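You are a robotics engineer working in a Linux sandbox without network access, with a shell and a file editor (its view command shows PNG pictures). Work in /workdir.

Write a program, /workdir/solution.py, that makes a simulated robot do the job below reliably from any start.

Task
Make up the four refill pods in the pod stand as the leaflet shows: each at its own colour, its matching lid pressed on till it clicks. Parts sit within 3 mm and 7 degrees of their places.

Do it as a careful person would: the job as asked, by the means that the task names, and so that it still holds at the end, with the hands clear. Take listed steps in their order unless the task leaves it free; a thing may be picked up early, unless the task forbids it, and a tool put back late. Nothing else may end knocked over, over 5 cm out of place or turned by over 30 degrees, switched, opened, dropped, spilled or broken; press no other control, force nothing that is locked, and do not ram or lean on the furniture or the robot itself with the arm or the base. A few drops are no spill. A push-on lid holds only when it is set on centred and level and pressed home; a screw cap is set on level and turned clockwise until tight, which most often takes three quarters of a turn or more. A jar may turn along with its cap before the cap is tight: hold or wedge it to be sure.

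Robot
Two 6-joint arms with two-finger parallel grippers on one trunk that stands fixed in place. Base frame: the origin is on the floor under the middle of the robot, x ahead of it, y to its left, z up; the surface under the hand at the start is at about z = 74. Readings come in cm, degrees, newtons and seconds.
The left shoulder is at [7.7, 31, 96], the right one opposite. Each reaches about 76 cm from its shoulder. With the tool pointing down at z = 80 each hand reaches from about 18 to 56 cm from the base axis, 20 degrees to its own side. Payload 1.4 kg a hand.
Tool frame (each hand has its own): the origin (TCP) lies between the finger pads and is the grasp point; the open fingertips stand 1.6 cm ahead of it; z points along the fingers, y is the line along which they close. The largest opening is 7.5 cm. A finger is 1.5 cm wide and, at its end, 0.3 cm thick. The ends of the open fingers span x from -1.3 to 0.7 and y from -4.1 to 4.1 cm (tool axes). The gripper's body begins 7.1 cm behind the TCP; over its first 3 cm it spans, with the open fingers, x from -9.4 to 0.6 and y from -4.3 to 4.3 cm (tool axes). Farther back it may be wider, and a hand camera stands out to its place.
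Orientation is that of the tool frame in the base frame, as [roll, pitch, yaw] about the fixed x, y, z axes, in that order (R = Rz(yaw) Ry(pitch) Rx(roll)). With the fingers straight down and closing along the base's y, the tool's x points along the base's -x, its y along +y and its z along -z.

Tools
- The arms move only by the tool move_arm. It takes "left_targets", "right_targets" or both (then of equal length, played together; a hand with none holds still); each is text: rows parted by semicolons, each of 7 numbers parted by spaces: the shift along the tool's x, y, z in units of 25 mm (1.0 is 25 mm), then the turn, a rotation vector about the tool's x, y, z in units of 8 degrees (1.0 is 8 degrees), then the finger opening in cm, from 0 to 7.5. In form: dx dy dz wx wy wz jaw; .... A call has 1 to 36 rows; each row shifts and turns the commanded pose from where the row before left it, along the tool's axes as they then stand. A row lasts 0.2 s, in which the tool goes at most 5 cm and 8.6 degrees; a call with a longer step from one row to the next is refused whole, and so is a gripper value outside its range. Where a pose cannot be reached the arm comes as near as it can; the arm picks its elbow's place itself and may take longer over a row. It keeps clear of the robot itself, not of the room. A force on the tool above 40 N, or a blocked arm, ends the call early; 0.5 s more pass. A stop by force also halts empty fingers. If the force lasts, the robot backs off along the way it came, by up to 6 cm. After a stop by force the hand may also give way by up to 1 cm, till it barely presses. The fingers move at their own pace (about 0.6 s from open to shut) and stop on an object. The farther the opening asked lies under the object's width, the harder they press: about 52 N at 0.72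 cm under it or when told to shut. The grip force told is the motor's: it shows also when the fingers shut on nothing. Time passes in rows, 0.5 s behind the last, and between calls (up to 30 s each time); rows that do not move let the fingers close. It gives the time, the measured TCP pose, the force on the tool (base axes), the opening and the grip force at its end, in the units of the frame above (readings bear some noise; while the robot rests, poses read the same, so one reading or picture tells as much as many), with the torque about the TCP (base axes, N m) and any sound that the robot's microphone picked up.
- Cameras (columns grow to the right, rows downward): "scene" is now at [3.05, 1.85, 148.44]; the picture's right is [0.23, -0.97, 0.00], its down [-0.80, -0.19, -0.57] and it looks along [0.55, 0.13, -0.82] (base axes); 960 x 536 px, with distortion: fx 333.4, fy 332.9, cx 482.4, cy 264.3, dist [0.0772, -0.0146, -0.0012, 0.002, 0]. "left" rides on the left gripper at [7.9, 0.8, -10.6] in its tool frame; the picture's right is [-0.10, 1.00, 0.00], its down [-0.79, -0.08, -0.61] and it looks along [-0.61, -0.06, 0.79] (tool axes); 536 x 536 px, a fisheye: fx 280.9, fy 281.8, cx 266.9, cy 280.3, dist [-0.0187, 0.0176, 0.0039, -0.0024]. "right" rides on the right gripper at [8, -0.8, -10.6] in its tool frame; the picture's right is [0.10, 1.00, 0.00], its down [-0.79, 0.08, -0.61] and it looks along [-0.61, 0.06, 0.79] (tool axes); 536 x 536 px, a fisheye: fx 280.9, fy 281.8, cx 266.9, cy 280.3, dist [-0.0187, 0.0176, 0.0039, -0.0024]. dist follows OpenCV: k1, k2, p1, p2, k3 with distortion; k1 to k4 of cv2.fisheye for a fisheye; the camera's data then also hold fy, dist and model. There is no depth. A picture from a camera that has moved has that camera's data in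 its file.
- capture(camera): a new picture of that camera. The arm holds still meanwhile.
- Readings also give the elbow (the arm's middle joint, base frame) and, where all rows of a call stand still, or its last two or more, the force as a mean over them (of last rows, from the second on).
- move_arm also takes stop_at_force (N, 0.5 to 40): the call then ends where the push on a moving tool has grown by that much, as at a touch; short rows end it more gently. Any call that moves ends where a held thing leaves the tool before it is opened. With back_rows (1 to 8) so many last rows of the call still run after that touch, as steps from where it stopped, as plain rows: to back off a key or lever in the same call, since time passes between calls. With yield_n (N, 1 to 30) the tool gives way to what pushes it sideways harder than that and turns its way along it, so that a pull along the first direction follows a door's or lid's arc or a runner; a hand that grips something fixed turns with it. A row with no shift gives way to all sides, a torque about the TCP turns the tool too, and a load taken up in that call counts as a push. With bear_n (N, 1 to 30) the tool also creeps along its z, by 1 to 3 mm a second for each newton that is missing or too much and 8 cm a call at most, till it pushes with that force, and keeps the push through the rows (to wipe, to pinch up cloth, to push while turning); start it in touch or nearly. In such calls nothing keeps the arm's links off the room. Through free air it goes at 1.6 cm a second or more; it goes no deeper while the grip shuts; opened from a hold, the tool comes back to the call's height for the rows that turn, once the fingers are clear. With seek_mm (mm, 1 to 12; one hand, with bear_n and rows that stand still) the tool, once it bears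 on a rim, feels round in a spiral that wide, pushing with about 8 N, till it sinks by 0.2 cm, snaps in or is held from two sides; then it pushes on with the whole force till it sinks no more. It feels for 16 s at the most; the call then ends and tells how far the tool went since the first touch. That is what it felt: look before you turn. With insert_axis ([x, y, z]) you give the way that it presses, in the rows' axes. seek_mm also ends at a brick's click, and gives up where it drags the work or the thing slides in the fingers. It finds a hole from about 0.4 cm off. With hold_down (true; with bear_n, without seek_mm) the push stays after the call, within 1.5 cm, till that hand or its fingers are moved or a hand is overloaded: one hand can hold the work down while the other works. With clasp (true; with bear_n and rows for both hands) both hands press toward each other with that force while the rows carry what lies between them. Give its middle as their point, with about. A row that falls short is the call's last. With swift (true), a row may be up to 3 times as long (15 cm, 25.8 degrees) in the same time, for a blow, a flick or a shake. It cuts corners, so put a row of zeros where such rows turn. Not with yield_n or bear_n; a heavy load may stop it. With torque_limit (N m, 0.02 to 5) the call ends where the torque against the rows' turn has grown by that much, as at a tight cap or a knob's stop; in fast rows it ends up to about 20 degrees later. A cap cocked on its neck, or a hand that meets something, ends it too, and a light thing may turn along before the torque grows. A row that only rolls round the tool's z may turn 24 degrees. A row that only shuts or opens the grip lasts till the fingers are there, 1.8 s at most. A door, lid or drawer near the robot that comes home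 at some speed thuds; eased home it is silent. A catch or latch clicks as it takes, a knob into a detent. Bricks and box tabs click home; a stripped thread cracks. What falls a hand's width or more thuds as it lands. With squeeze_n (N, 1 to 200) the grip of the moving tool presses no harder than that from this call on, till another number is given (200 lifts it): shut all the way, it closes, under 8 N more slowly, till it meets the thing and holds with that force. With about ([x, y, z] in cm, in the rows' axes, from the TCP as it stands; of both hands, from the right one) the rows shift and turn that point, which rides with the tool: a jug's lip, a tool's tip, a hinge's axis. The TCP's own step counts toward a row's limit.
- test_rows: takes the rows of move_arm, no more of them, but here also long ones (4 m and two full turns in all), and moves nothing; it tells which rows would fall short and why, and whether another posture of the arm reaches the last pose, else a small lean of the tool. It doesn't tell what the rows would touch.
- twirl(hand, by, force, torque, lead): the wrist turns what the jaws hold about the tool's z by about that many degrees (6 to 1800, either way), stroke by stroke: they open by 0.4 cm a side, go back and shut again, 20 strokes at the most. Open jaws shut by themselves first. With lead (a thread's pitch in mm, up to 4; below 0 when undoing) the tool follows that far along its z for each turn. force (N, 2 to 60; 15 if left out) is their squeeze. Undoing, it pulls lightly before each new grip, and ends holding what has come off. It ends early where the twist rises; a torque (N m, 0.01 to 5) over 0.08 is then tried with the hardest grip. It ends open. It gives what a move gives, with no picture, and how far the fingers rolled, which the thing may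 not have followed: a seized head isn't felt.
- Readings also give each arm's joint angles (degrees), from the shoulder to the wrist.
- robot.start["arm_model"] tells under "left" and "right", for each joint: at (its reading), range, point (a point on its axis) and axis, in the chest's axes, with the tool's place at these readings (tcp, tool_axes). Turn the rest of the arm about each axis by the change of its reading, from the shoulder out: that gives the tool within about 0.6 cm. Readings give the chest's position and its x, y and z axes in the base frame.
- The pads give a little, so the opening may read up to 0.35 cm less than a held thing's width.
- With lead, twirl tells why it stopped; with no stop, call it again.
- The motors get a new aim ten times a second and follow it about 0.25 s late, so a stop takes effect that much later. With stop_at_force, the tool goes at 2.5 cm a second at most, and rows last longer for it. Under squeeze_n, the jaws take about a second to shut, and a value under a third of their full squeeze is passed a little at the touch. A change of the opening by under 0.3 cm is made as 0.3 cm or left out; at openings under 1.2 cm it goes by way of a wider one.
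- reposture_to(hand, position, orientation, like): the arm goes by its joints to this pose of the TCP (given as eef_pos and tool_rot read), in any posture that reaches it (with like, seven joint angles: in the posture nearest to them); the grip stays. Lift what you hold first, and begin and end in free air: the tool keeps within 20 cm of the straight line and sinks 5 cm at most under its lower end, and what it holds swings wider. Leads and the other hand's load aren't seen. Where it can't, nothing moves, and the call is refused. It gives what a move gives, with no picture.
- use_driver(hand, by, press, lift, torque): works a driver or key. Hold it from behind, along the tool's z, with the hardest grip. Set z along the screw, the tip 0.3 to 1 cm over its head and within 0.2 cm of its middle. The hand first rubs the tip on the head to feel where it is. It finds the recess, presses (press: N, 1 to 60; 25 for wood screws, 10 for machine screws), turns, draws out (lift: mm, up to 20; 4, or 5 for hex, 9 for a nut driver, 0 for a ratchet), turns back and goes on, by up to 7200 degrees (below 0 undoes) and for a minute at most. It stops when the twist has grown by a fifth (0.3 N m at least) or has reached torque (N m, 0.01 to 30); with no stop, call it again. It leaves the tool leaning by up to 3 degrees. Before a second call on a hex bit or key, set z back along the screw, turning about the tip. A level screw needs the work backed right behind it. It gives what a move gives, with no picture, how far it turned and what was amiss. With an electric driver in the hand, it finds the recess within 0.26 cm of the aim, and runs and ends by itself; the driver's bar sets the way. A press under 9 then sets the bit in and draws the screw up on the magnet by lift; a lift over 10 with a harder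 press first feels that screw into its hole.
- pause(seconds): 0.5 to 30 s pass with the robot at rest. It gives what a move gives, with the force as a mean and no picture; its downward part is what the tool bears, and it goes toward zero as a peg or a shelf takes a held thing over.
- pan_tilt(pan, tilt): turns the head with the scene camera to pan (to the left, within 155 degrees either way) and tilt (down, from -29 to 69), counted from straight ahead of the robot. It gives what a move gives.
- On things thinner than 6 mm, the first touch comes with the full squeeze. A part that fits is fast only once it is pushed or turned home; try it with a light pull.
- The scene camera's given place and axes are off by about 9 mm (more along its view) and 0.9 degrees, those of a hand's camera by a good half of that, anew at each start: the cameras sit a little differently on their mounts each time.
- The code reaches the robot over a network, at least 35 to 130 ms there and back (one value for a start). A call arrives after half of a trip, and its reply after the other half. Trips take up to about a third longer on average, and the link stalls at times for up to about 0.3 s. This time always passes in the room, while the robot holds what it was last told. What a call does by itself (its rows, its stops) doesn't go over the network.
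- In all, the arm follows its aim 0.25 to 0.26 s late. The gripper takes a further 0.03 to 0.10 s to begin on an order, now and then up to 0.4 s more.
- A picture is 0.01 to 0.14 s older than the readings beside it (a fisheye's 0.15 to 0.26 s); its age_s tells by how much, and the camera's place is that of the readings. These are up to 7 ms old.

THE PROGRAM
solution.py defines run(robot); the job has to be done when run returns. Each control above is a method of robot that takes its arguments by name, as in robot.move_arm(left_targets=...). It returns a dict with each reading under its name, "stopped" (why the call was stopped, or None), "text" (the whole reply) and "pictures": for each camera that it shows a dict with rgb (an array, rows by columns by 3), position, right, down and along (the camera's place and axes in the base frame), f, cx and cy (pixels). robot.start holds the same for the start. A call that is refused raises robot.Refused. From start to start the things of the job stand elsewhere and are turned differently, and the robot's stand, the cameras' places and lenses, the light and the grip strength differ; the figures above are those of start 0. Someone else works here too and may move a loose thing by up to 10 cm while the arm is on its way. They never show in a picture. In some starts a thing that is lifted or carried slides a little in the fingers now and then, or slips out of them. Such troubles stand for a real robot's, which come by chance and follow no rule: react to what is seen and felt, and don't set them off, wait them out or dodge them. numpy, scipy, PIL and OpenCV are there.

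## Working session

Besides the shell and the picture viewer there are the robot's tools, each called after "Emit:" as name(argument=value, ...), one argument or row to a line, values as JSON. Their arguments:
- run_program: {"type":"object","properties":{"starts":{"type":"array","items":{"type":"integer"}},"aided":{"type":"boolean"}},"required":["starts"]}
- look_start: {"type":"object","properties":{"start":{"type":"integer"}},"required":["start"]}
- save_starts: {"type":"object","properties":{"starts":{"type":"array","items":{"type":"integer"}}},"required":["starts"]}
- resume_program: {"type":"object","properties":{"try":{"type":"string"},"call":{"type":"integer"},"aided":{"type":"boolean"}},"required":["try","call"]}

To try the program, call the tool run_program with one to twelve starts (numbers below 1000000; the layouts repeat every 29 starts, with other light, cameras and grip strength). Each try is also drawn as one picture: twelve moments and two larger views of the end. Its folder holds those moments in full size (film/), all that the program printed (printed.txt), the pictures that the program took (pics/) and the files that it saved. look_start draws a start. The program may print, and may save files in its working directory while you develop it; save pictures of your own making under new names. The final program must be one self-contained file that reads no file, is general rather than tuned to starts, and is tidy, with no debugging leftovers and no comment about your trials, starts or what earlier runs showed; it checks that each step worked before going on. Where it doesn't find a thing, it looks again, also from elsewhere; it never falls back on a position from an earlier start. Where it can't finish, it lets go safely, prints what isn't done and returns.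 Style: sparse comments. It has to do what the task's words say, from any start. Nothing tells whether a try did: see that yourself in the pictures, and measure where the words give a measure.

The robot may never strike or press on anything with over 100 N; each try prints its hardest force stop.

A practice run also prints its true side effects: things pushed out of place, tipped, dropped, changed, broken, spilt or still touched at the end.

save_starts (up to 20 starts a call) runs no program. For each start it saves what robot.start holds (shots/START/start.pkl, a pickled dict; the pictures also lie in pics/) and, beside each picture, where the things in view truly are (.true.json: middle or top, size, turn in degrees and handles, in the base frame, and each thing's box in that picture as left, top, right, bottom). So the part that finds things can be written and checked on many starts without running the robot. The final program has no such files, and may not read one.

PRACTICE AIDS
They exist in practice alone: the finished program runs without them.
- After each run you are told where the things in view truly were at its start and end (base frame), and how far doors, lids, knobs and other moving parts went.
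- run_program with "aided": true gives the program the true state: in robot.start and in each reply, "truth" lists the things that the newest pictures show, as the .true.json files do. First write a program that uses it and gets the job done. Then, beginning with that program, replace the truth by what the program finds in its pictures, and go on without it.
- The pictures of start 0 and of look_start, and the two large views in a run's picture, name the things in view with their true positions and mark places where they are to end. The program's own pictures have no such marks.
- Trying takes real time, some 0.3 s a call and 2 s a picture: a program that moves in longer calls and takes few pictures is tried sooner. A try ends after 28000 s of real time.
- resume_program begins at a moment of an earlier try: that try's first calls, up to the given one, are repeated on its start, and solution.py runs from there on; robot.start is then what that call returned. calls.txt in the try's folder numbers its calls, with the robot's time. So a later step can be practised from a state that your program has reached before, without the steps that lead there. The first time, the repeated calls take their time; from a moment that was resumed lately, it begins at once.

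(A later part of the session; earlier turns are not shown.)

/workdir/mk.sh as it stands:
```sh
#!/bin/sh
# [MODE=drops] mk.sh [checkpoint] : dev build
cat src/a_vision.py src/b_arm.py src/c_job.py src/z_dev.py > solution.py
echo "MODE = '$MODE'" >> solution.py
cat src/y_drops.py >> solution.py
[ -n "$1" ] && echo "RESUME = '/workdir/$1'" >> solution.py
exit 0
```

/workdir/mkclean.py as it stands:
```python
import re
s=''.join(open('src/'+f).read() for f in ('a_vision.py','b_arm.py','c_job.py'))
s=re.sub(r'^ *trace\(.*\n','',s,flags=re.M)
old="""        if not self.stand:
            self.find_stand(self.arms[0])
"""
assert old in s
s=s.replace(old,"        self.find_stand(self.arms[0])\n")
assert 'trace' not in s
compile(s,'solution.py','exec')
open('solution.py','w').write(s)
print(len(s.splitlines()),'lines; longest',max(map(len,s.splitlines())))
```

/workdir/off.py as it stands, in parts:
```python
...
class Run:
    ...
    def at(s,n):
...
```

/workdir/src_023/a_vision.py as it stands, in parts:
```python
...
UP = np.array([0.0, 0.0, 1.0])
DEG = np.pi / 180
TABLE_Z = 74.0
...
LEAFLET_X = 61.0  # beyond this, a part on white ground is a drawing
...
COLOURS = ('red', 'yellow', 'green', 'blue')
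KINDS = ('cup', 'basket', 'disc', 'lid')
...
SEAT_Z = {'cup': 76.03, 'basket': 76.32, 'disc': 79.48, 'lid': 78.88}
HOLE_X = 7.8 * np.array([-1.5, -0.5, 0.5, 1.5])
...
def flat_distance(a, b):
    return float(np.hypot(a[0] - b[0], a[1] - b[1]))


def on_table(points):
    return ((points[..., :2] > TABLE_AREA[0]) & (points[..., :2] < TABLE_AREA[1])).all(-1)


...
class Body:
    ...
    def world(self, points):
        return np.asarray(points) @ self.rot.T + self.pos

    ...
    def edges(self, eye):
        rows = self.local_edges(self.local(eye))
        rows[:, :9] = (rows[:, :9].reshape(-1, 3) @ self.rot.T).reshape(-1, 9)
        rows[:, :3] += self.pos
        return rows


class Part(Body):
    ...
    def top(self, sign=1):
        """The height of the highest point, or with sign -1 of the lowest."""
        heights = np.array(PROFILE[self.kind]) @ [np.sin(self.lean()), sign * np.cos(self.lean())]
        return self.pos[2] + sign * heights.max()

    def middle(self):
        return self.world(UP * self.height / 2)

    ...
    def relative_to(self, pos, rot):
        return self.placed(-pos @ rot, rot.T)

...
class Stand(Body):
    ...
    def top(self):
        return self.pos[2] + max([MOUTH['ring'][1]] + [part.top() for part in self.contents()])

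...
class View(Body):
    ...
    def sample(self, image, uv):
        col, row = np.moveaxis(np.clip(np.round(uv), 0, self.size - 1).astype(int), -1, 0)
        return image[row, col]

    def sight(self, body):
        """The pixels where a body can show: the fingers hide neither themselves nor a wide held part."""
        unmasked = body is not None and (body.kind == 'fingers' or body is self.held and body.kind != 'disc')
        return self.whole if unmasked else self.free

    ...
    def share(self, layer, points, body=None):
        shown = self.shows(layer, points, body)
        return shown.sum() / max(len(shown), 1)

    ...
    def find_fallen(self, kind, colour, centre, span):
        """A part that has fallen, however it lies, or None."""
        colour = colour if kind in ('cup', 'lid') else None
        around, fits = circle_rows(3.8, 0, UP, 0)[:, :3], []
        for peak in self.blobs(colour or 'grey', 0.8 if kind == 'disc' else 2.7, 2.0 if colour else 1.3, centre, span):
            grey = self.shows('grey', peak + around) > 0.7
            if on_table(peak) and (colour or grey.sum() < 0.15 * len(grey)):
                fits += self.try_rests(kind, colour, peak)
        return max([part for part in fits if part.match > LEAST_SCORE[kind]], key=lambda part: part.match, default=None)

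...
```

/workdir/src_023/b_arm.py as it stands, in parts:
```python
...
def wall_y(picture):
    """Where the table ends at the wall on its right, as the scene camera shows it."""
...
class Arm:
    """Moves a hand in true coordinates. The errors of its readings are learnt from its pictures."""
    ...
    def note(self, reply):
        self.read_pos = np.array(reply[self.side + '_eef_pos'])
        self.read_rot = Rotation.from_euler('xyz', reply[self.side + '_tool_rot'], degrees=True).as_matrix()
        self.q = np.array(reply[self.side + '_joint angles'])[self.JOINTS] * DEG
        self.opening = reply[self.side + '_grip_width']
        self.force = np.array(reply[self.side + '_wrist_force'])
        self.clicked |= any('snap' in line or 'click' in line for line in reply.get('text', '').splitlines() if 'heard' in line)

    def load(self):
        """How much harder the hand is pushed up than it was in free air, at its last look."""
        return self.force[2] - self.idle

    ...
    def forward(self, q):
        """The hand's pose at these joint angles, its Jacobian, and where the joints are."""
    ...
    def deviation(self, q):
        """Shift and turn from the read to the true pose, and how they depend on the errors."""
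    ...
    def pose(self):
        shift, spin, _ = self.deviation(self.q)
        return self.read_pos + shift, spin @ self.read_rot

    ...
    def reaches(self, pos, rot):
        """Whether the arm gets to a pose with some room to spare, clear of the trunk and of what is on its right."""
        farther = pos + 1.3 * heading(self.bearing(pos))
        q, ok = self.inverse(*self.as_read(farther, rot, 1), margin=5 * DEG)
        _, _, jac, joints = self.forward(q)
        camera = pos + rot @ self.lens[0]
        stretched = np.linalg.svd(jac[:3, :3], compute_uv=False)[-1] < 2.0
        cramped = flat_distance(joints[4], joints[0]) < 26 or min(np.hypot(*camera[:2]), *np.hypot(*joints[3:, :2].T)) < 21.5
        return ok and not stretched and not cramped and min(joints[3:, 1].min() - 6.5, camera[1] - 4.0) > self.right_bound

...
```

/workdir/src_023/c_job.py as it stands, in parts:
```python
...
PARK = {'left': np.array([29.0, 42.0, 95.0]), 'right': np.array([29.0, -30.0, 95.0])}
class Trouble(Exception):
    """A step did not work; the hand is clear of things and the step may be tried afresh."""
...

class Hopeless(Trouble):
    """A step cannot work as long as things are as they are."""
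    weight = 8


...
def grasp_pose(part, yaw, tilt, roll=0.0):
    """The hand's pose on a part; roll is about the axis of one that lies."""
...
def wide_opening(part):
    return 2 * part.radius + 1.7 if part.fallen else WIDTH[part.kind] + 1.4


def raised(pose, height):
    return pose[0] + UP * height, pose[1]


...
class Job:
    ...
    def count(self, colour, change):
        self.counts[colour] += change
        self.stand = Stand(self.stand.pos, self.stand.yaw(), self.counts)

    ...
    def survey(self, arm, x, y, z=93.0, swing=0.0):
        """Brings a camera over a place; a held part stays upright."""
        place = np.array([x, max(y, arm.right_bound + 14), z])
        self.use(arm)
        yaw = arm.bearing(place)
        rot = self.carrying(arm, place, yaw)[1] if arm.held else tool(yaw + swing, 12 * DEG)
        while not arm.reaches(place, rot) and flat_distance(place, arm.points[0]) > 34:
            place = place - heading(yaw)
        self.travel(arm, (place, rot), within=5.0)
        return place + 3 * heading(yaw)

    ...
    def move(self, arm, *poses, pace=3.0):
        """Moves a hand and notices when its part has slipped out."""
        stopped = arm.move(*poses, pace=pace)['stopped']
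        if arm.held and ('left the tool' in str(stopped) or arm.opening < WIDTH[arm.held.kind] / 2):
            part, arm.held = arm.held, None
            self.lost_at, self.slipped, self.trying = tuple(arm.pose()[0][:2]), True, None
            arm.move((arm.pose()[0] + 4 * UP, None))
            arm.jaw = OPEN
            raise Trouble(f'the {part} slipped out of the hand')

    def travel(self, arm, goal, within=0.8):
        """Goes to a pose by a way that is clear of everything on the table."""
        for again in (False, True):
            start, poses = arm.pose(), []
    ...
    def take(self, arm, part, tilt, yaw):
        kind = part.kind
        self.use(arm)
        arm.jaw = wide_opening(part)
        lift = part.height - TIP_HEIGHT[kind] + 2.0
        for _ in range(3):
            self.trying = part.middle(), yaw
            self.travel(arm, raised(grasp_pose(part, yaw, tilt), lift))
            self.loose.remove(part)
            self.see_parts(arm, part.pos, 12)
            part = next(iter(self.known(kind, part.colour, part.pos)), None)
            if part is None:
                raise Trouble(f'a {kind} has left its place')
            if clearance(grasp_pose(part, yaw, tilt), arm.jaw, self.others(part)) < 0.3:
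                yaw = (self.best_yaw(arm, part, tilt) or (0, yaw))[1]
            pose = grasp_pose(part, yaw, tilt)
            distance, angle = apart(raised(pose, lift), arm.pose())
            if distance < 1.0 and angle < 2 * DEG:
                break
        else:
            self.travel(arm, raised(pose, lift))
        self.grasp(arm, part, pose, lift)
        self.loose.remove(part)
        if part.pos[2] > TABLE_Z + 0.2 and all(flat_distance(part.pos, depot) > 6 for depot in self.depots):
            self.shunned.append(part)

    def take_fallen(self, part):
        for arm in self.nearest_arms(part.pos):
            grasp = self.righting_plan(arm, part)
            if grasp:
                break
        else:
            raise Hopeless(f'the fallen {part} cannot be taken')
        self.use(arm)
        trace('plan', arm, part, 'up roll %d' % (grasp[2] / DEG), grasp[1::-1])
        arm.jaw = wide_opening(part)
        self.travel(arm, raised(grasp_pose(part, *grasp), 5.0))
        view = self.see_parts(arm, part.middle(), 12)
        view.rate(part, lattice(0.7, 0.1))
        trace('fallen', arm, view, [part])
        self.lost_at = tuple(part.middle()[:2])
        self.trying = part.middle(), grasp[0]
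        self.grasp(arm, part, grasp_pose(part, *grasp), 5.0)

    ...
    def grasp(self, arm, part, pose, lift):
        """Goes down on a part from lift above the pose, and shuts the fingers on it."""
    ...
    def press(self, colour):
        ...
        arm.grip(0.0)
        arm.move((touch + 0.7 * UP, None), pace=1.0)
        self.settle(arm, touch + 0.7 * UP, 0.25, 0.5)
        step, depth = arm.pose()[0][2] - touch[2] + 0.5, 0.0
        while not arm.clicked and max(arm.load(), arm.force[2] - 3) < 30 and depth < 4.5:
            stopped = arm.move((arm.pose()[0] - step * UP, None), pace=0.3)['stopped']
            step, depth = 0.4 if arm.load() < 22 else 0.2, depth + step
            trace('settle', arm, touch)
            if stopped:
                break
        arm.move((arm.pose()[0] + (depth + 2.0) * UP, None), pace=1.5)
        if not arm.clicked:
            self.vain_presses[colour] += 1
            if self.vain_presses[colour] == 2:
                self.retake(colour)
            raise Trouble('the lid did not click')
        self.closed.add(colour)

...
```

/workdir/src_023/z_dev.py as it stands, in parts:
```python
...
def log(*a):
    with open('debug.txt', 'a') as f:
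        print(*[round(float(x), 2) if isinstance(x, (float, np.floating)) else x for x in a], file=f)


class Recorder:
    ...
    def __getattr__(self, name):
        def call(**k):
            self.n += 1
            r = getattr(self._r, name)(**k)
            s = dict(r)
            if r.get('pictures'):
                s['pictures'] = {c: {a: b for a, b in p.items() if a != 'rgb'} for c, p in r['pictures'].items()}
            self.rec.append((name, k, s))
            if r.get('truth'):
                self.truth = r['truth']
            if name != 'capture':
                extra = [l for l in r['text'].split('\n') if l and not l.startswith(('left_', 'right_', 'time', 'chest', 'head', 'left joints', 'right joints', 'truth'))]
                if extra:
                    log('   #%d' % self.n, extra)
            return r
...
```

```bash
cd /workdir; export OMP_NUM_THREADS=1 OPENBLAS_NUM_THREADS=1; ./mk.sh; cat > tmp/trunk.py <<'E'
exec(open('/workdir/off.py').read())
import collections
ok=[];bad=[]
for d in sorted(glob.glob('/workdir/runs/02[0-5]_*')):
    if not os.path.exists(d+'/rec.pkl'): continue
    try: r=Run(os.path.basename(d))
    except Exception as e: print(d,e); continue
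    if not r.states: continue
    job,arm=r.at(min(r.states))
    for n,(name,k,s) in enumerate(r.rec,1):
        if name!='move_arm': continue
        a=job.arms['right_targets' in k]
        a.note(s)
        pos,rot,jac,joints=a.forward(a.q)
        cam=a.read_pos+a.read_rot@a.lens[0]
        P=np.vstack([cam,joints[3:]])
        rec=(r.name,n,a.side,P.round(1))
        (bad if "robot's body" in s['text'] else ok).append(rec)
def box(P,Y): 
    m=np.abs(P[:,1])<Y
    return P[m,0].min() if m.any() else 99
print(len(ok),len(bad))
seen=set()
for b in bad:
    key=(b[0],tuple((b[3][0]/2).round()))
    if key in seen: continue
    seen.add(key); print(b[:3],b[3].tolist())
print('reached, lowest:')
L=sorted(ok,key=lambda o:box(o[3],16))
seen=set();c=0
for b in L:
    key=(b[0],tuple((b[3][0]/3).round()))
    if key in seen: continue
    seen.add(key); print(b[:3],b[3].tolist()); c+=1
    if c>25: break
E
timeout 550 python - < tmp/trunk.py
```

```text
14175 141
('022_start41', 202, 'left') [[16.5, 1.8, 87.0], [23.4, 3.0, 105.7], [26.3, -1.5, 99.2], [26.2, 2.4, 95.6]]
('022_start41', 286, 'left') [[17.0, -0.2, 86.9], [24.9, 0.6, 105.5], [27.2, -3.0, 98.3], [26.9, 1.3, 95.2]]
('022_start41', 336, 'left') [[17.2, -0.3, 86.9], [25.0, 0.5, 105.5], [27.3, -3.1, 98.3], [27.0, 1.2, 95.3]]
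('022_start41', 486, 'left') [[16.8, -0.0, 87.0], [24.6, 0.8, 105.6], [26.9, -2.9, 98.4], [26.6, 1.4, 95.4]]
('022_start41', 807, 'left') [[15.9, 3.2, 87.2], [22.9, 4.3, 105.8], [25.9, -0.2, 99.5], [25.7, 3.5, 95.7]]
('022_start47', 152, 'left') [[18.1, 2.2, 86.2], [22.3, 6.1, 106.0], [25.8, 0.9, 100.5], [26.1, 4.4, 96.5]]
('022_start47', 230, 'left') [[15.2, 14.3, 89.8], [17.3, 9.7, 107.4], [20.8, 3.5, 102.9], [20.0, 5.0, 97.9]]
('022_start47', 231, 'left') [[15.0, 14.8, 87.6], [16.1, 11.9, 105.7], [19.8, 5.4, 102.0], [19.2, 6.3, 96.8]]
('022_start47', 256, 'left') [[14.8, 14.8, 87.6], [16.0, 11.9, 105.7], [19.6, 5.3, 102.0], [19.1, 6.3, 96.8]]
('025_start47', 25, 'left') [[17.0, 15.1, 89.5], [18.0, 10.2, 107.2], [21.7, 4.1, 102.8], [20.5, 5.3, 97.8]]
('025_start47', 26, 'left') [[17.5, 16.0, 87.1], [17.0, 12.7, 105.3], [21.0, 6.3, 101.6], [20.0, 7.0, 96.5]]
('025_start47', 100, 'left') [[16.9, 14.9, 89.9], [18.0, 9.7, 107.6], [21.6, 3.6, 103.0], [20.5, 5.0, 98.0]]
('025_start47', 189, 'left') [[17.1, 15.2, 89.4], [18.0, 10.3, 107.2], [21.7, 4.2, 102.8], [20.6, 5.5, 97.7]]
reached, lowest:
('022_start47', 274, 'left') [[10.6, 5.3, 95.0], [20.9, 4.2, 110.7], [23.6, -0.4, 104.3], [22.5, 2.6, 100.1]]
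('025_start47', 400, 'left') [[10.6, 5.0, 94.8], [21.0, 4.0, 110.6], [23.7, -0.7, 104.1], [22.5, 2.4, 99.9]]
('022_start47', 277, 'left') [[16.1, 12.3, 94.7], [20.4, 4.1, 110.5], [23.3, -0.9, 104.4], [21.9, 1.6, 99.9]]
('025_start47', 47, 'left') [[16.3, 12.1, 94.8], [20.7, 4.0, 110.7], [23.5, -1.0, 104.6], [22.1, 1.5, 100.2]]
('022_start47', 856, 'left') [[16.5, 11.9, 94.8], [20.9, 3.7, 110.7], [23.7, -1.3, 104.6], [22.3, 1.2, 100.2]]
('025_start47', 22, 'left') [[16.5, 12.1, 94.7], [20.8, 3.9, 110.5], [23.6, -1.1, 104.4], [22.2, 1.4, 100.0]]
('022_start47', 176, 'left') [[17.6, 2.2, 89.6], [22.0, 5.9, 109.4], [25.4, 0.7, 103.8], [25.7, 4.3, 99.9]]
('022_start47', 175, 'left') [[17.7, 2.3, 86.2], [22.0, 6.0, 106.0], [25.5, 0.8, 100.4], [25.8, 4.3, 96.5]]
('022_start41', 851, 'left') [[18.7, 5.1, 95.4], [29.5, 5.7, 110.4], [33.0, 2.2, 103.7], [31.0, 5.0, 99.7]]
('022_start41', 605, 'left') [[19.1, 4.3, 95.4], [29.9, 4.9, 110.3], [33.3, 1.3, 103.6], [31.4, 4.2, 99.6]]
('022_start41', 186, 'left') [[19.4, -2.0, 84.1], [25.0, 0.9, 103.8], [27.1, -2.3, 96.3], [26.8, 2.4, 93.8]]
('022_start50', 233, 'left') [[19.5, 6.0, 94.1], [30.2, 6.1, 110.1], [33.5, 2.9, 103.1], [31.2, 5.8, 99.2]]
('022_start41', 305, 'left') [[19.6, 4.3, 95.4], [30.5, 4.7, 110.3], [33.9, 1.2, 103.5], [31.9, 4.1, 99.5]]
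('025_start47', 461, 'left') [[25.2, 12.9, 95.0], [19.9, 3.5, 110.6], [22.3, -1.1, 104.0], [20.3, 1.5, 99.9]]
('022_start41', 187, 'left') [[20.0, -1.3, 80.0], [25.0, 0.9, 100.1], [27.0, -2.2, 92.6], [26.9, 2.6, 90.3]]
('022_start41', 189, 'left') [[20.0, -1.0, 82.8], [24.7, 0.5, 103.2], [26.5, -2.4, 95.5], [26.6, 2.4, 93.5]]
('022_start47', 221, 'left') [[25.4, 12.9, 95.0], [20.1, 3.7, 110.7], [22.5, -0.9, 104.1], [20.5, 1.7, 100.0]]
('022_start41', 188, 'left') [[20.2, -1.1, 79.0], [24.8, 0.3, 99.4], [26.6, -2.6, 91.7], [26.7, 2.3, 89.7]]
('022_start47', 271, 'left') [[25.7, 12.7, 94.8], [20.3, 3.4, 110.4], [22.8, -1.2, 103.8], [20.8, 1.4, 99.7]]
('025_start47', 16, 'left') [[25.6, 12.9, 95.1], [20.3, 3.6, 110.8], [22.8, -1.0, 104.2], [20.8, 1.6, 100.1]]
('022_start50', 211, 'left') [[20.4, -1.6, 82.7], [25.6, -0.7, 103.2], [27.4, -3.5, 95.5], [27.1, 1.2, 93.1]]
('022_start50', 212, 'left') [[20.4, -1.7, 79.4], [25.6, -0.8, 99.9], [27.4, -3.6, 92.2], [27.1, 1.2, 89.9]]
('022_start50', 215, 'left') [[20.4, -1.5, 81.9], [25.7, -0.8, 102.4], [27.5, -3.6, 94.7], [27.2, 1.2, 92.4]]
('022_start46', 2779, 'right') [[20.5, -15.1, 83.5], [21.6, -18.3, 102.6], [27.4, -14.0, 98.5], [27.1, -16.5, 93.9]]
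('021_start38', 268, 'right') [[20.6, 11.3, 90.2], [27.7, 14.7, 106.8], [30.4, 20.2, 101.0], [29.8, 17.5, 96.4]]
('021_start38', 398, 'right') [[20.6, 11.0, 92.7], [27.5, 14.2, 109.3], [30.2, 19.7, 103.6], [29.7, 17.1, 99.1]]
```

```bash
cd /workdir; python - <<'E'
import re
def sub(f,old,new):
    s=open('src/'+f).read(); assert s.count(old)==1,(f,old,s.count(old)); open('src/'+f,'w').write(s.replace(old,new))
sub('b_arm.py',"""        cramped = flat_distance(joints[4], joints[0]) < 26 or min(np.hypot(*camera[:2]), *np.hypot(*joints[3:, :2].T)) < 21.5
""","""        from_trunk = np.linalg.norm(np.vstack([camera, joints[3:]])[:, :2], 4, axis=1).min()  # a rounded box
        cramped = flat_distance(joints[4], joints[0]) < 26 or from_trunk < 21
""")
sub('c_job.py',"""        place = np.array([x, max(y, arm.right_bound + 14), z])""","""        place = np.array([min(x, LEAFLET_X - 9), max(y, arm.right_bound + 14), z])""")
sub('a_vision.py',"""            if on_table(peak) and (colour or grey.sum() < 0.15 * len(grey)):
""","""            drawn = peak[0] > LEAFLET_X and self.share('table', peak + around) < 0.5
            if on_table(peak) and not drawn and (colour or grey.sum() < 0.15 * len(grey)):
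""")
sub('c_job.py',"""class Hopeless(Trouble):""",'''class Bump(Trouble):
    """The hand has met something on its way."""
    weight = 3


class Hopeless(Trouble):''')
sub('c_job.py',"""            raise Trouble(f'the {part} slipped out of the hand')
""","""            raise Trouble(f'the {part} slipped out of the hand')
        if 'force' in str(stopped):
            arm.move((arm.pose()[0] + 4 * UP, None), pace=1.5)
            raise Bump(f'the {arm.side} hand has met something')
""")
sub('c_job.py',"""        arm.jaw = wide_opening(part)
        self.travel(arm, raised(grasp_pose(part, *grasp), 5.0))
""","""        arm.jaw, self.trying = wide_opening(part), (part.middle(), grasp[0])
        self.travel(arm, raised(grasp_pose(part, *grasp), 5.0))
""")
sub('c_job.py',"""        self.lost_at = tuple(part.middle()[:2])
        self.trying = part.middle(), grasp[0]
""","""        self.lost_at = tuple(part.middle()[:2])
""")
E
grep -h "stopped" runs/0*/debug.txt | sed -E 's/.*(stopped in row [0-9]+[^'"'"']*).*/\1/; s/[0-9]+/N/g' | sort | uniq -c | sort -rn | head -20
```

```text
     12 stopped in row N (left hand): the held thing left the tool; the commanded pose is now the measured one
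      3 stopped in row N (right hand): the arm was blocked; the commanded pose is now the measured one
      1 stopped in row N (right hand): the held thing left the tool; the commanded pose is now the measured one
      1 stopped in row N (right hand): the arm was blocked (forearm on something outside); the commanded pose is now the measured one
      1 stopped in row N (left hand): the force on the tool passed its limit at N N (the readings are from after the stop); the commanded pose is now the measured one
```

```bash
cd /workdir; python - <<'E'
import pickle,glob,collections
c=collections.Counter()
for f in glob.glob('runs/*/rec.pkl'):
    try: L=pickle.load(open(f,'rb'))
    except Exception as e: continue
    rec=L['rec'] if isinstance(L,dict) else L
    for n,r in enumerate(rec,1):
        if r[2].get('stopped'):
            c[str(r[2]['stopped'])]+=1
            if 'left the tool' not in str(r[2]['stopped']): print(f,n,r[2]['stopped'])
print(c)
E
grep -n "blocked" runs/0*/debug.txt | cut -c1-250
```

```text
runs/017_start24/rec.pkl 559 stopped in row 17 (right hand): the arm was blocked; the commanded pose is now the measured one
runs/017_start24/rec.pkl 560 stopped in row 9 (right hand): the arm was blocked; the commanded pose is now the measured one
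runs/017_start24/rec.pkl 622 stopped in row 35 (right hand): the arm was blocked; the commanded pose is now the measured one
runs/017_start24/rec.pkl 623 stopped in row 3 (right hand): the arm was blocked (forearm on something outside); the commanded pose is now the measured one
runs/022_start47/rec.pkl 321 stopped in row 13 (left hand): the force on the tool passed its limit at 40 N (the readings are from after the stop); the commanded pose is now the measured one
Counter({'stopped in row 6 (left hand): the held thing left the tool; the commanded pose is now the measured one': 4, 'stopped in row 7 (left hand): the held thing left the tool; the commanded pose is now the measured one': 3, 'stopped in row 8 (left hand): the held thing left the tool; the commanded pose is now the measured one': 2, 'stopped in row 3 (left hand): the held thing left the tool; the commanded pose is now the measured one': 1, 'stopped in row 5 (left hand): the held thing left the tool; the commanded pose is now the measured one': 1, 'stopped in row 23 (left hand): the held thing left the tool; the commanded pose is now the measured one': 1, 'stopped in row 17 (right hand): the arm was blocked; the commanded pose is now the measured one': 1, 'stopped in row 9 (right hand): the arm was blocked; the commanded pose is now the measured one': 1, 'stopped in row 35 (right hand): the arm was blocked; the commanded pose is now the measured one': 1, 'stopped in row 3 (right hand): the arm was blocked (forearm on something outside); the commanded pose is now the measured one': 1, 'stopped in row 13 (left hand): the force on the tool passed its limit at 40 N (the readings are from after the stop); the commanded pose is now the measured one': 1, 'stopped in row 5 (right hand): the held thing left the tool; the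 commanded pose is now the measured one': 1})
runs/017_start24/debug.txt:347:   #559 ['the right forearm leant on something, up to 22 N', 'stops so far: 1', 'stopped in row 17 (right hand): the arm was blocked; the commanded pose is now the measured one']
runs/017_start24/debug.txt:348:   #560 ['the right forearm leant on something, up to 11 N', 'stops so far: 2', 'stopped in row 9 (right hand): the arm was blocked; the commanded pose is now the measured one']
runs/017_start24/debug.txt:430:   #622 ['the right forearm leant on something, up to 14 N', 'stops so far: 3', 'stopped in row 35 (right hand): the arm was blocked; the commanded pose is now the measured one']
runs/017_start24/debug.txt:431:   #623 ['the right forearm leant on something, up to 32 N', 'stops so far: 4', 'stopped in row 3 (right hand): the arm was blocked (forearm on something outside); the commanded pose is now the measured one']
```

```bash
cd /workdir; python - <<'E'
def sub(f,old,new):
    s=open('src/'+f).read(); assert s.count(old)==1,(f,old,s.count(old)); open('src/'+f,'w').write(s.replace(old,new))
sub('c_job.py',"        if 'force' in str(stopped):\n","        if stopped:\n")
sub('c_job.py',"""        arm.jaw, self.trying = wide_opening(part), (part.middle(), grasp[0])
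""","""        arm.jaw = wide_opening(part)
        self.lost_at, self.trying = tuple(part.middle()[:2]), (part.middle(), grasp[0])
""")
sub('c_job.py',"""        self.lost_at = tuple(part.middle()[:2])
        self.grasp(""","""        self.grasp(""")
sub('z_dev.py',"""            self.n += 1
""","""            self.n += 1
            if self.n > 1150:
                log('CAP')
                raise SystemExit('call cap')
""")
E
sed -n 120,175p src/z_dev.py; awk 'length>120' src/a_vision.py src/b_arm.py src/c_job.py; for r in runs/022_*; do echo $r $(tail -1 $r/calls.txt | cut -c1-60); done
```

```text
    if isinstance(o, dict):
        return {k: thaw(v, memo, robot) for k, v in o.items()}
    return type(o)(thaw(v, memo, robot) for v in o) if isinstance(o, (list, tuple)) else o


_look = Job.look


def _look_hook(self, arm):
    REC.states[REC.n + 2] = freeze(self, {}), arm.side
    return _look(self, arm)


Job.look = _look_hook


def _run(robot):
    robot.states = {}
    robot.base = 0
    if RESUME:
        jobs = [(thaw(_pickle.load(open('/workdir/' + p.replace('/workdir/', ''), 'rb')), {}, robot), p) for p in RESUME.split(',')]
        job, path = min(jobs, key=lambda j: sum(np.linalg.norm(a.read_pos - robot.start.get(a.side + '_eef_pos', a.read_pos)) for a in j[0].arms))
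        robot.base = int(path.split('ck')[-1][:-4])
        log('RESUME', path)
        for k, v in NEW_FIELDS.items():
            job.__dict__.setdefault(k, v)
        for arm in job.arms:
            arm.__dict__.setdefault('right_bound', -47.0 if arm.side == 'right' else -21.0)
    else:
        job = Job(robot)
    job.attempt(job.work)
    job.finish()


NEW_FIELDS = {'depots': [], 'trying': None, 'slipped': False, 'balks': [], 'vain_presses': dict.fromkeys(COLOURS, 0)}
Part.fallen = False
RESUME = ''


def run(robot):
    rec = Recorder(robot)
    t0 = _time.time()
    try:
        _run(rec)
    except BaseException:
        log(_tb.format_exc())
        print(_tb.format_exc()[-600:])
    finally:
        rec.save()
        log('calls', rec.n, 'wall', _time.time() - t0, 'cpu', _time.process_time())
        """Patches of the hull that face the eye: points, areas as seen, which mirror the ceiling, which span the top."""
            self.pods[colour] = [Part(kind, colour, [x, 0, SEAT_Z[kind] - TABLE_Z], seated=True, filled=k + 1 < counts[colour])
        return self.world(np.linspace([-0.9 * half, 0, 0], [0.9 * half, 0, 0], 9) + [HOLE_X[COLOURS.index(colour)], (y0 + y1) / 2, z])
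            'white': np.clip((blue + 0.25) / 0.1, 0.6, 4) * ((light > 0.55) & (np.abs(red) < 0.3) & (np.abs(blue) < 0.3)),
        return rows[:, :3], normal * scale[:, None], miss, peaks[index] > np.where(rows[:, 12] < 30, 0.04, 0.1), rows[:, 12]
        fall = ((self.sample(self.soft, uv - 1.5 * across) - self.sample(self.soft, uv + 1.5 * across)) * rows[:, 9:12]).sum(2)
        if part.seen < 0.4 * len(part.edges(self.pos)) or part.match < (0.76 if part.kind == 'basket' and not part.seated else 0.62):
        parts = {old: new.relative_to(stand.pos, stand.rot) for old, new in parts.items() if new.match > 0.6 and new.seen > 14}
        stand.match = min(good @ weight / np.maximum(weight.sum(0), 12)) * (labels.sum() + 2 * known > (len(labels) + 3) / 2)
        self.clicked |= any('snap' in line or 'click' in line for line in reply.get('text', '').splitlines() if 'heard' in line)
        return ok and not stretched and not cramped and min(joints[3:, 1].min() - 6.5, camera[1] - 4.0) > self.right_bound
        return [(pos, self.deviation(q)[1] @ self.forward(q)[1]) for pos, q in zip(np.linspace(start[0], goal[0], 7), angles)]
        return pos - np.clip((pos - self.pose()[0]) @ out, -0.3, 0.3) * stretch / (1 + 0.6 * stretch) * (0.6 * out + 0.9 * UP)
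        self.arms = [Arm(robot, 'left', PARK['right'][1] + 9), Arm(robot, 'right', wall_y(robot.start['pictures']['scene']))]
                poses = [raised(pose, max(0.0, max(tops) + max(1.8, hang) + 1.0 - pose[0][2])) for pose in (start, goal)]
        return 3 * sum(flat_distance(place, part.middle()) < 2 and abs(yaw - other) < 25 * DEG for place, other in self.balks)
runs/022_start41 1285 4264.3 s move_arm
runs/022_start43 506 890.1 s move_arm
runs/022_start46 3568 9203.5 s move_arm
runs/022_start47 1399 2989.6 s move_arm
runs/022_start48 552 937.1 s move_arm
runs/022_start50 593 1180.5 s move_arm
runs/022_start55 422 758.5 s move_arm
runs/022_start56 563 1127.5 s move_arm
runs/022_start58 585 1145.8 s move_arm
runs/022_start59 509 882.9 s move_arm
runs/022_start60 536 975.2 s move_arm
runs/022_start61 502 949.6 s move_arm
```

```bash
cd /workdir; python - <<'E'
def sub(f,old,new):
    s=open('src/'+f).read(); assert s.count(old)==1,(f,old,s.count(old)); open('src/'+f,'w').write(s.replace(old,new))
V='a_vision.py'
sub(V,'"""Patches of the hull that face the eye: points, areas as seen, which mirror the ceiling, which span the top."""',
      '"""The hull\'s patches facing the eye: points, areas as seen, which mirror the ceiling, which span the top."""')
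sub(V,"""            self.pods[colour] = [Part(kind, colour, [x, 0, SEAT_Z[kind] - TABLE_Z], seated=True, filled=k + 1 < counts[colour])
                                 for k, kind in enumerate(KINDS[:counts[colour]])]
""","""            kinds = KINDS[:counts[colour]]
            self.pods[colour] = [Part(kind, colour, [x, 0, SEAT_Z[kind] - TABLE_Z], seated=True, filled=kind != kinds[-1])
                                 for kind in kinds]
""".replace("""            self.pods[colour] = [Part(kind, colour, [x, 0, SEAT_Z[kind] - TABLE_Z], seated=True, filled=kind != kinds[-1])
                                 for kind in kinds]
""","""            self.pods[colour] = [Part(kind, colour, [x, 0, SEAT_Z[kind] - TABLE_Z], seated=True,
                                      filled=kind != kinds[-1]) for kind in kinds]
"""))
sub(V,"""        return self.world(np.linspace([-0.9 * half, 0, 0], [0.9 * half, 0, 0], 9) + [HOLE_X[COLOURS.index(colour)], (y0 + y1) / 2, z])
""","""        middle = [HOLE_X[COLOURS.index(colour)], (y0 + y1) / 2, z]
        return self.world(np.linspace([-0.9 * half, 0, 0], [0.9 * half, 0, 0], 9) + middle)
""")
sub(V,"""            'white': np.clip((blue + 0.25) / 0.1, 0.6, 4) * ((light > 0.55) & (np.abs(red) < 0.3) & (np.abs(blue) < 0.3)),
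""","""            'white': np.clip((blue + 0.25) / 0.1, 0.6, 4) * ((light > 0.55) & (abs(red) < 0.3) & (abs(blue) < 0.3)),
""")
sub(V,"""        return rows[:, :3], normal * scale[:, None], miss, peaks[index] > np.where(rows[:, 12] < 30, 0.04, 0.1), rows[:, 12]
""","""        found = peaks[index] > np.where(rows[:, 12] < 30, 0.04, 0.1)
        return rows[:, :3], normal * scale[:, None], miss, found, rows[:, 12]
""")
sub(V,"""        fall = ((self.sample(self.soft, uv - 1.5 * across) - self.sample(self.soft, uv + 1.5 * across)) * rows[:, 9:12]).sum(2)
        score = (np.tanh(fall / 0.12) * self.sample(self.sight(body), uv)).sum(1)
""","""        change = self.sample(self.soft, uv - 1.5 * across) - self.sample(self.soft, uv + 1.5 * across)
        score = (np.tanh((change * rows[:, 9:12]).sum(2) / 0.12) * self.sample(self.sight(body), uv)).sum(1)
""")
sub(V,"""        if part.seen < 0.4 * len(part.edges(self.pos)) or part.match < (0.76 if part.kind == 'basket' and not part.seated else 0.62):
""","""        least = 0.76 if part.kind == 'basket' and not part.seated else 0.62
        if part.seen < 0.4 * len(part.edges(self.pos)) or part.match < least:
""")
sub(V,"""        parts = {old: new.relative_to(stand.pos, stand.rot) for old, new in parts.items() if new.match > 0.6 and new.seen > 14}
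""","""        parts = {old: new.relative_to(stand.pos, stand.rot) for old, new in parts.items()
                 if new.match > 0.6 and new.seen > 14}
""")
sub(V,"""        stand.match = min(good @ weight / np.maximum(weight.sum(0), 12)) * (labels.sum() + 2 * known > (len(labels) + 3) / 2)
""","""        labelled = labels.sum() + 2 * known > (len(labels) + 3) / 2
        stand.match = min(good @ weight / np.maximum(weight.sum(0), 12)) * labelled
""")
A='b_arm.py'
sub(A,"""        self.clicked |= any('snap' in line or 'click' in line for line in reply.get('text', '').splitlines() if 'heard' in line)
""","""        sounds = [line for line in reply.get('text', '').splitlines() if 'heard' in line]
        self.clicked |= any('snap' in sound or 'click' in sound for sound in sounds)
""")
sub(A,"""        return ok and not stretched and not cramped and min(joints[3:, 1].min() - 6.5, camera[1] - 4.0) > self.right_bound
""","""        clear = min(joints[3:, 1].min() - 6.5, camera[1] - 4.0) > self.right_bound
        return ok and clear and not stretched and not cramped
""")
sub(A,"""        return [(pos, self.deviation(q)[1] @ self.forward(q)[1]) for pos, q in zip(np.linspace(start[0], goal[0], 7), angles)]
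""","""        places = np.linspace(start[0], goal[0], 7)
        return [(pos, self.deviation(q)[1] @ self.forward(q)[1]) for pos, q in zip(places, angles)]
""")
sub(A,"""        return pos - np.clip((pos - self.pose()[0]) @ out, -0.3, 0.3) * stretch / (1 + 0.6 * stretch) * (0.6 * out + 0.9 * UP)
""","""        step = np.clip((pos - self.pose()[0]) @ out, -0.3, 0.3)
        return pos - step * stretch / (1 + 0.6 * stretch) * (0.6 * out + 0.9 * UP)
""")
J='c_job.py'
sub(J,"""        self.arms = [Arm(robot, 'left', PARK['right'][1] + 9), Arm(robot, 'right', wall_y(robot.start['pictures']['scene']))]
""","""        self.arms = [Arm(robot, 'left', PARK['right'][1] + 9),
                     Arm(robot, 'right', wall_y(robot.start['pictures']['scene']))]
""")
sub(J,"""                poses = [raised(pose, max(0.0, max(tops) + max(1.8, hang) + 1.0 - pose[0][2])) for pose in (start, goal)]
""","""                level = max(tops) + max(1.8, hang) + 1.0
                poses = [raised(pose, max(0.0, level - pose[0][2])) for pose in (start, goal)]
""")
sub(J,"""        return 3 * sum(flat_distance(place, part.middle()) < 2 and abs(yaw - other) < 25 * DEG for place, other in self.balks)
""","""        return 3 * sum(flat_distance(place, part.middle()) < 2 and abs(yaw - other) < 25 * DEG
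                       for place, other in self.balks)
""")
E
awk 'length>120' src/a_vision.py src/b_arm.py src/c_job.py; python mkclean.py; python -m pyflakes solution.py 2>&1 | head; MODE=slips7 ./mk.sh; python -c "import ast;ast.parse(open('solution.py').read())"; cp -r src src_026
```

```text
1644 lines; longest 120
python3.13: No module named pyflakes
```

```bash
cd /workdir; python mkclean.py; cp solution.py clean_026.py
```

```text
1644 lines; longest 120
```

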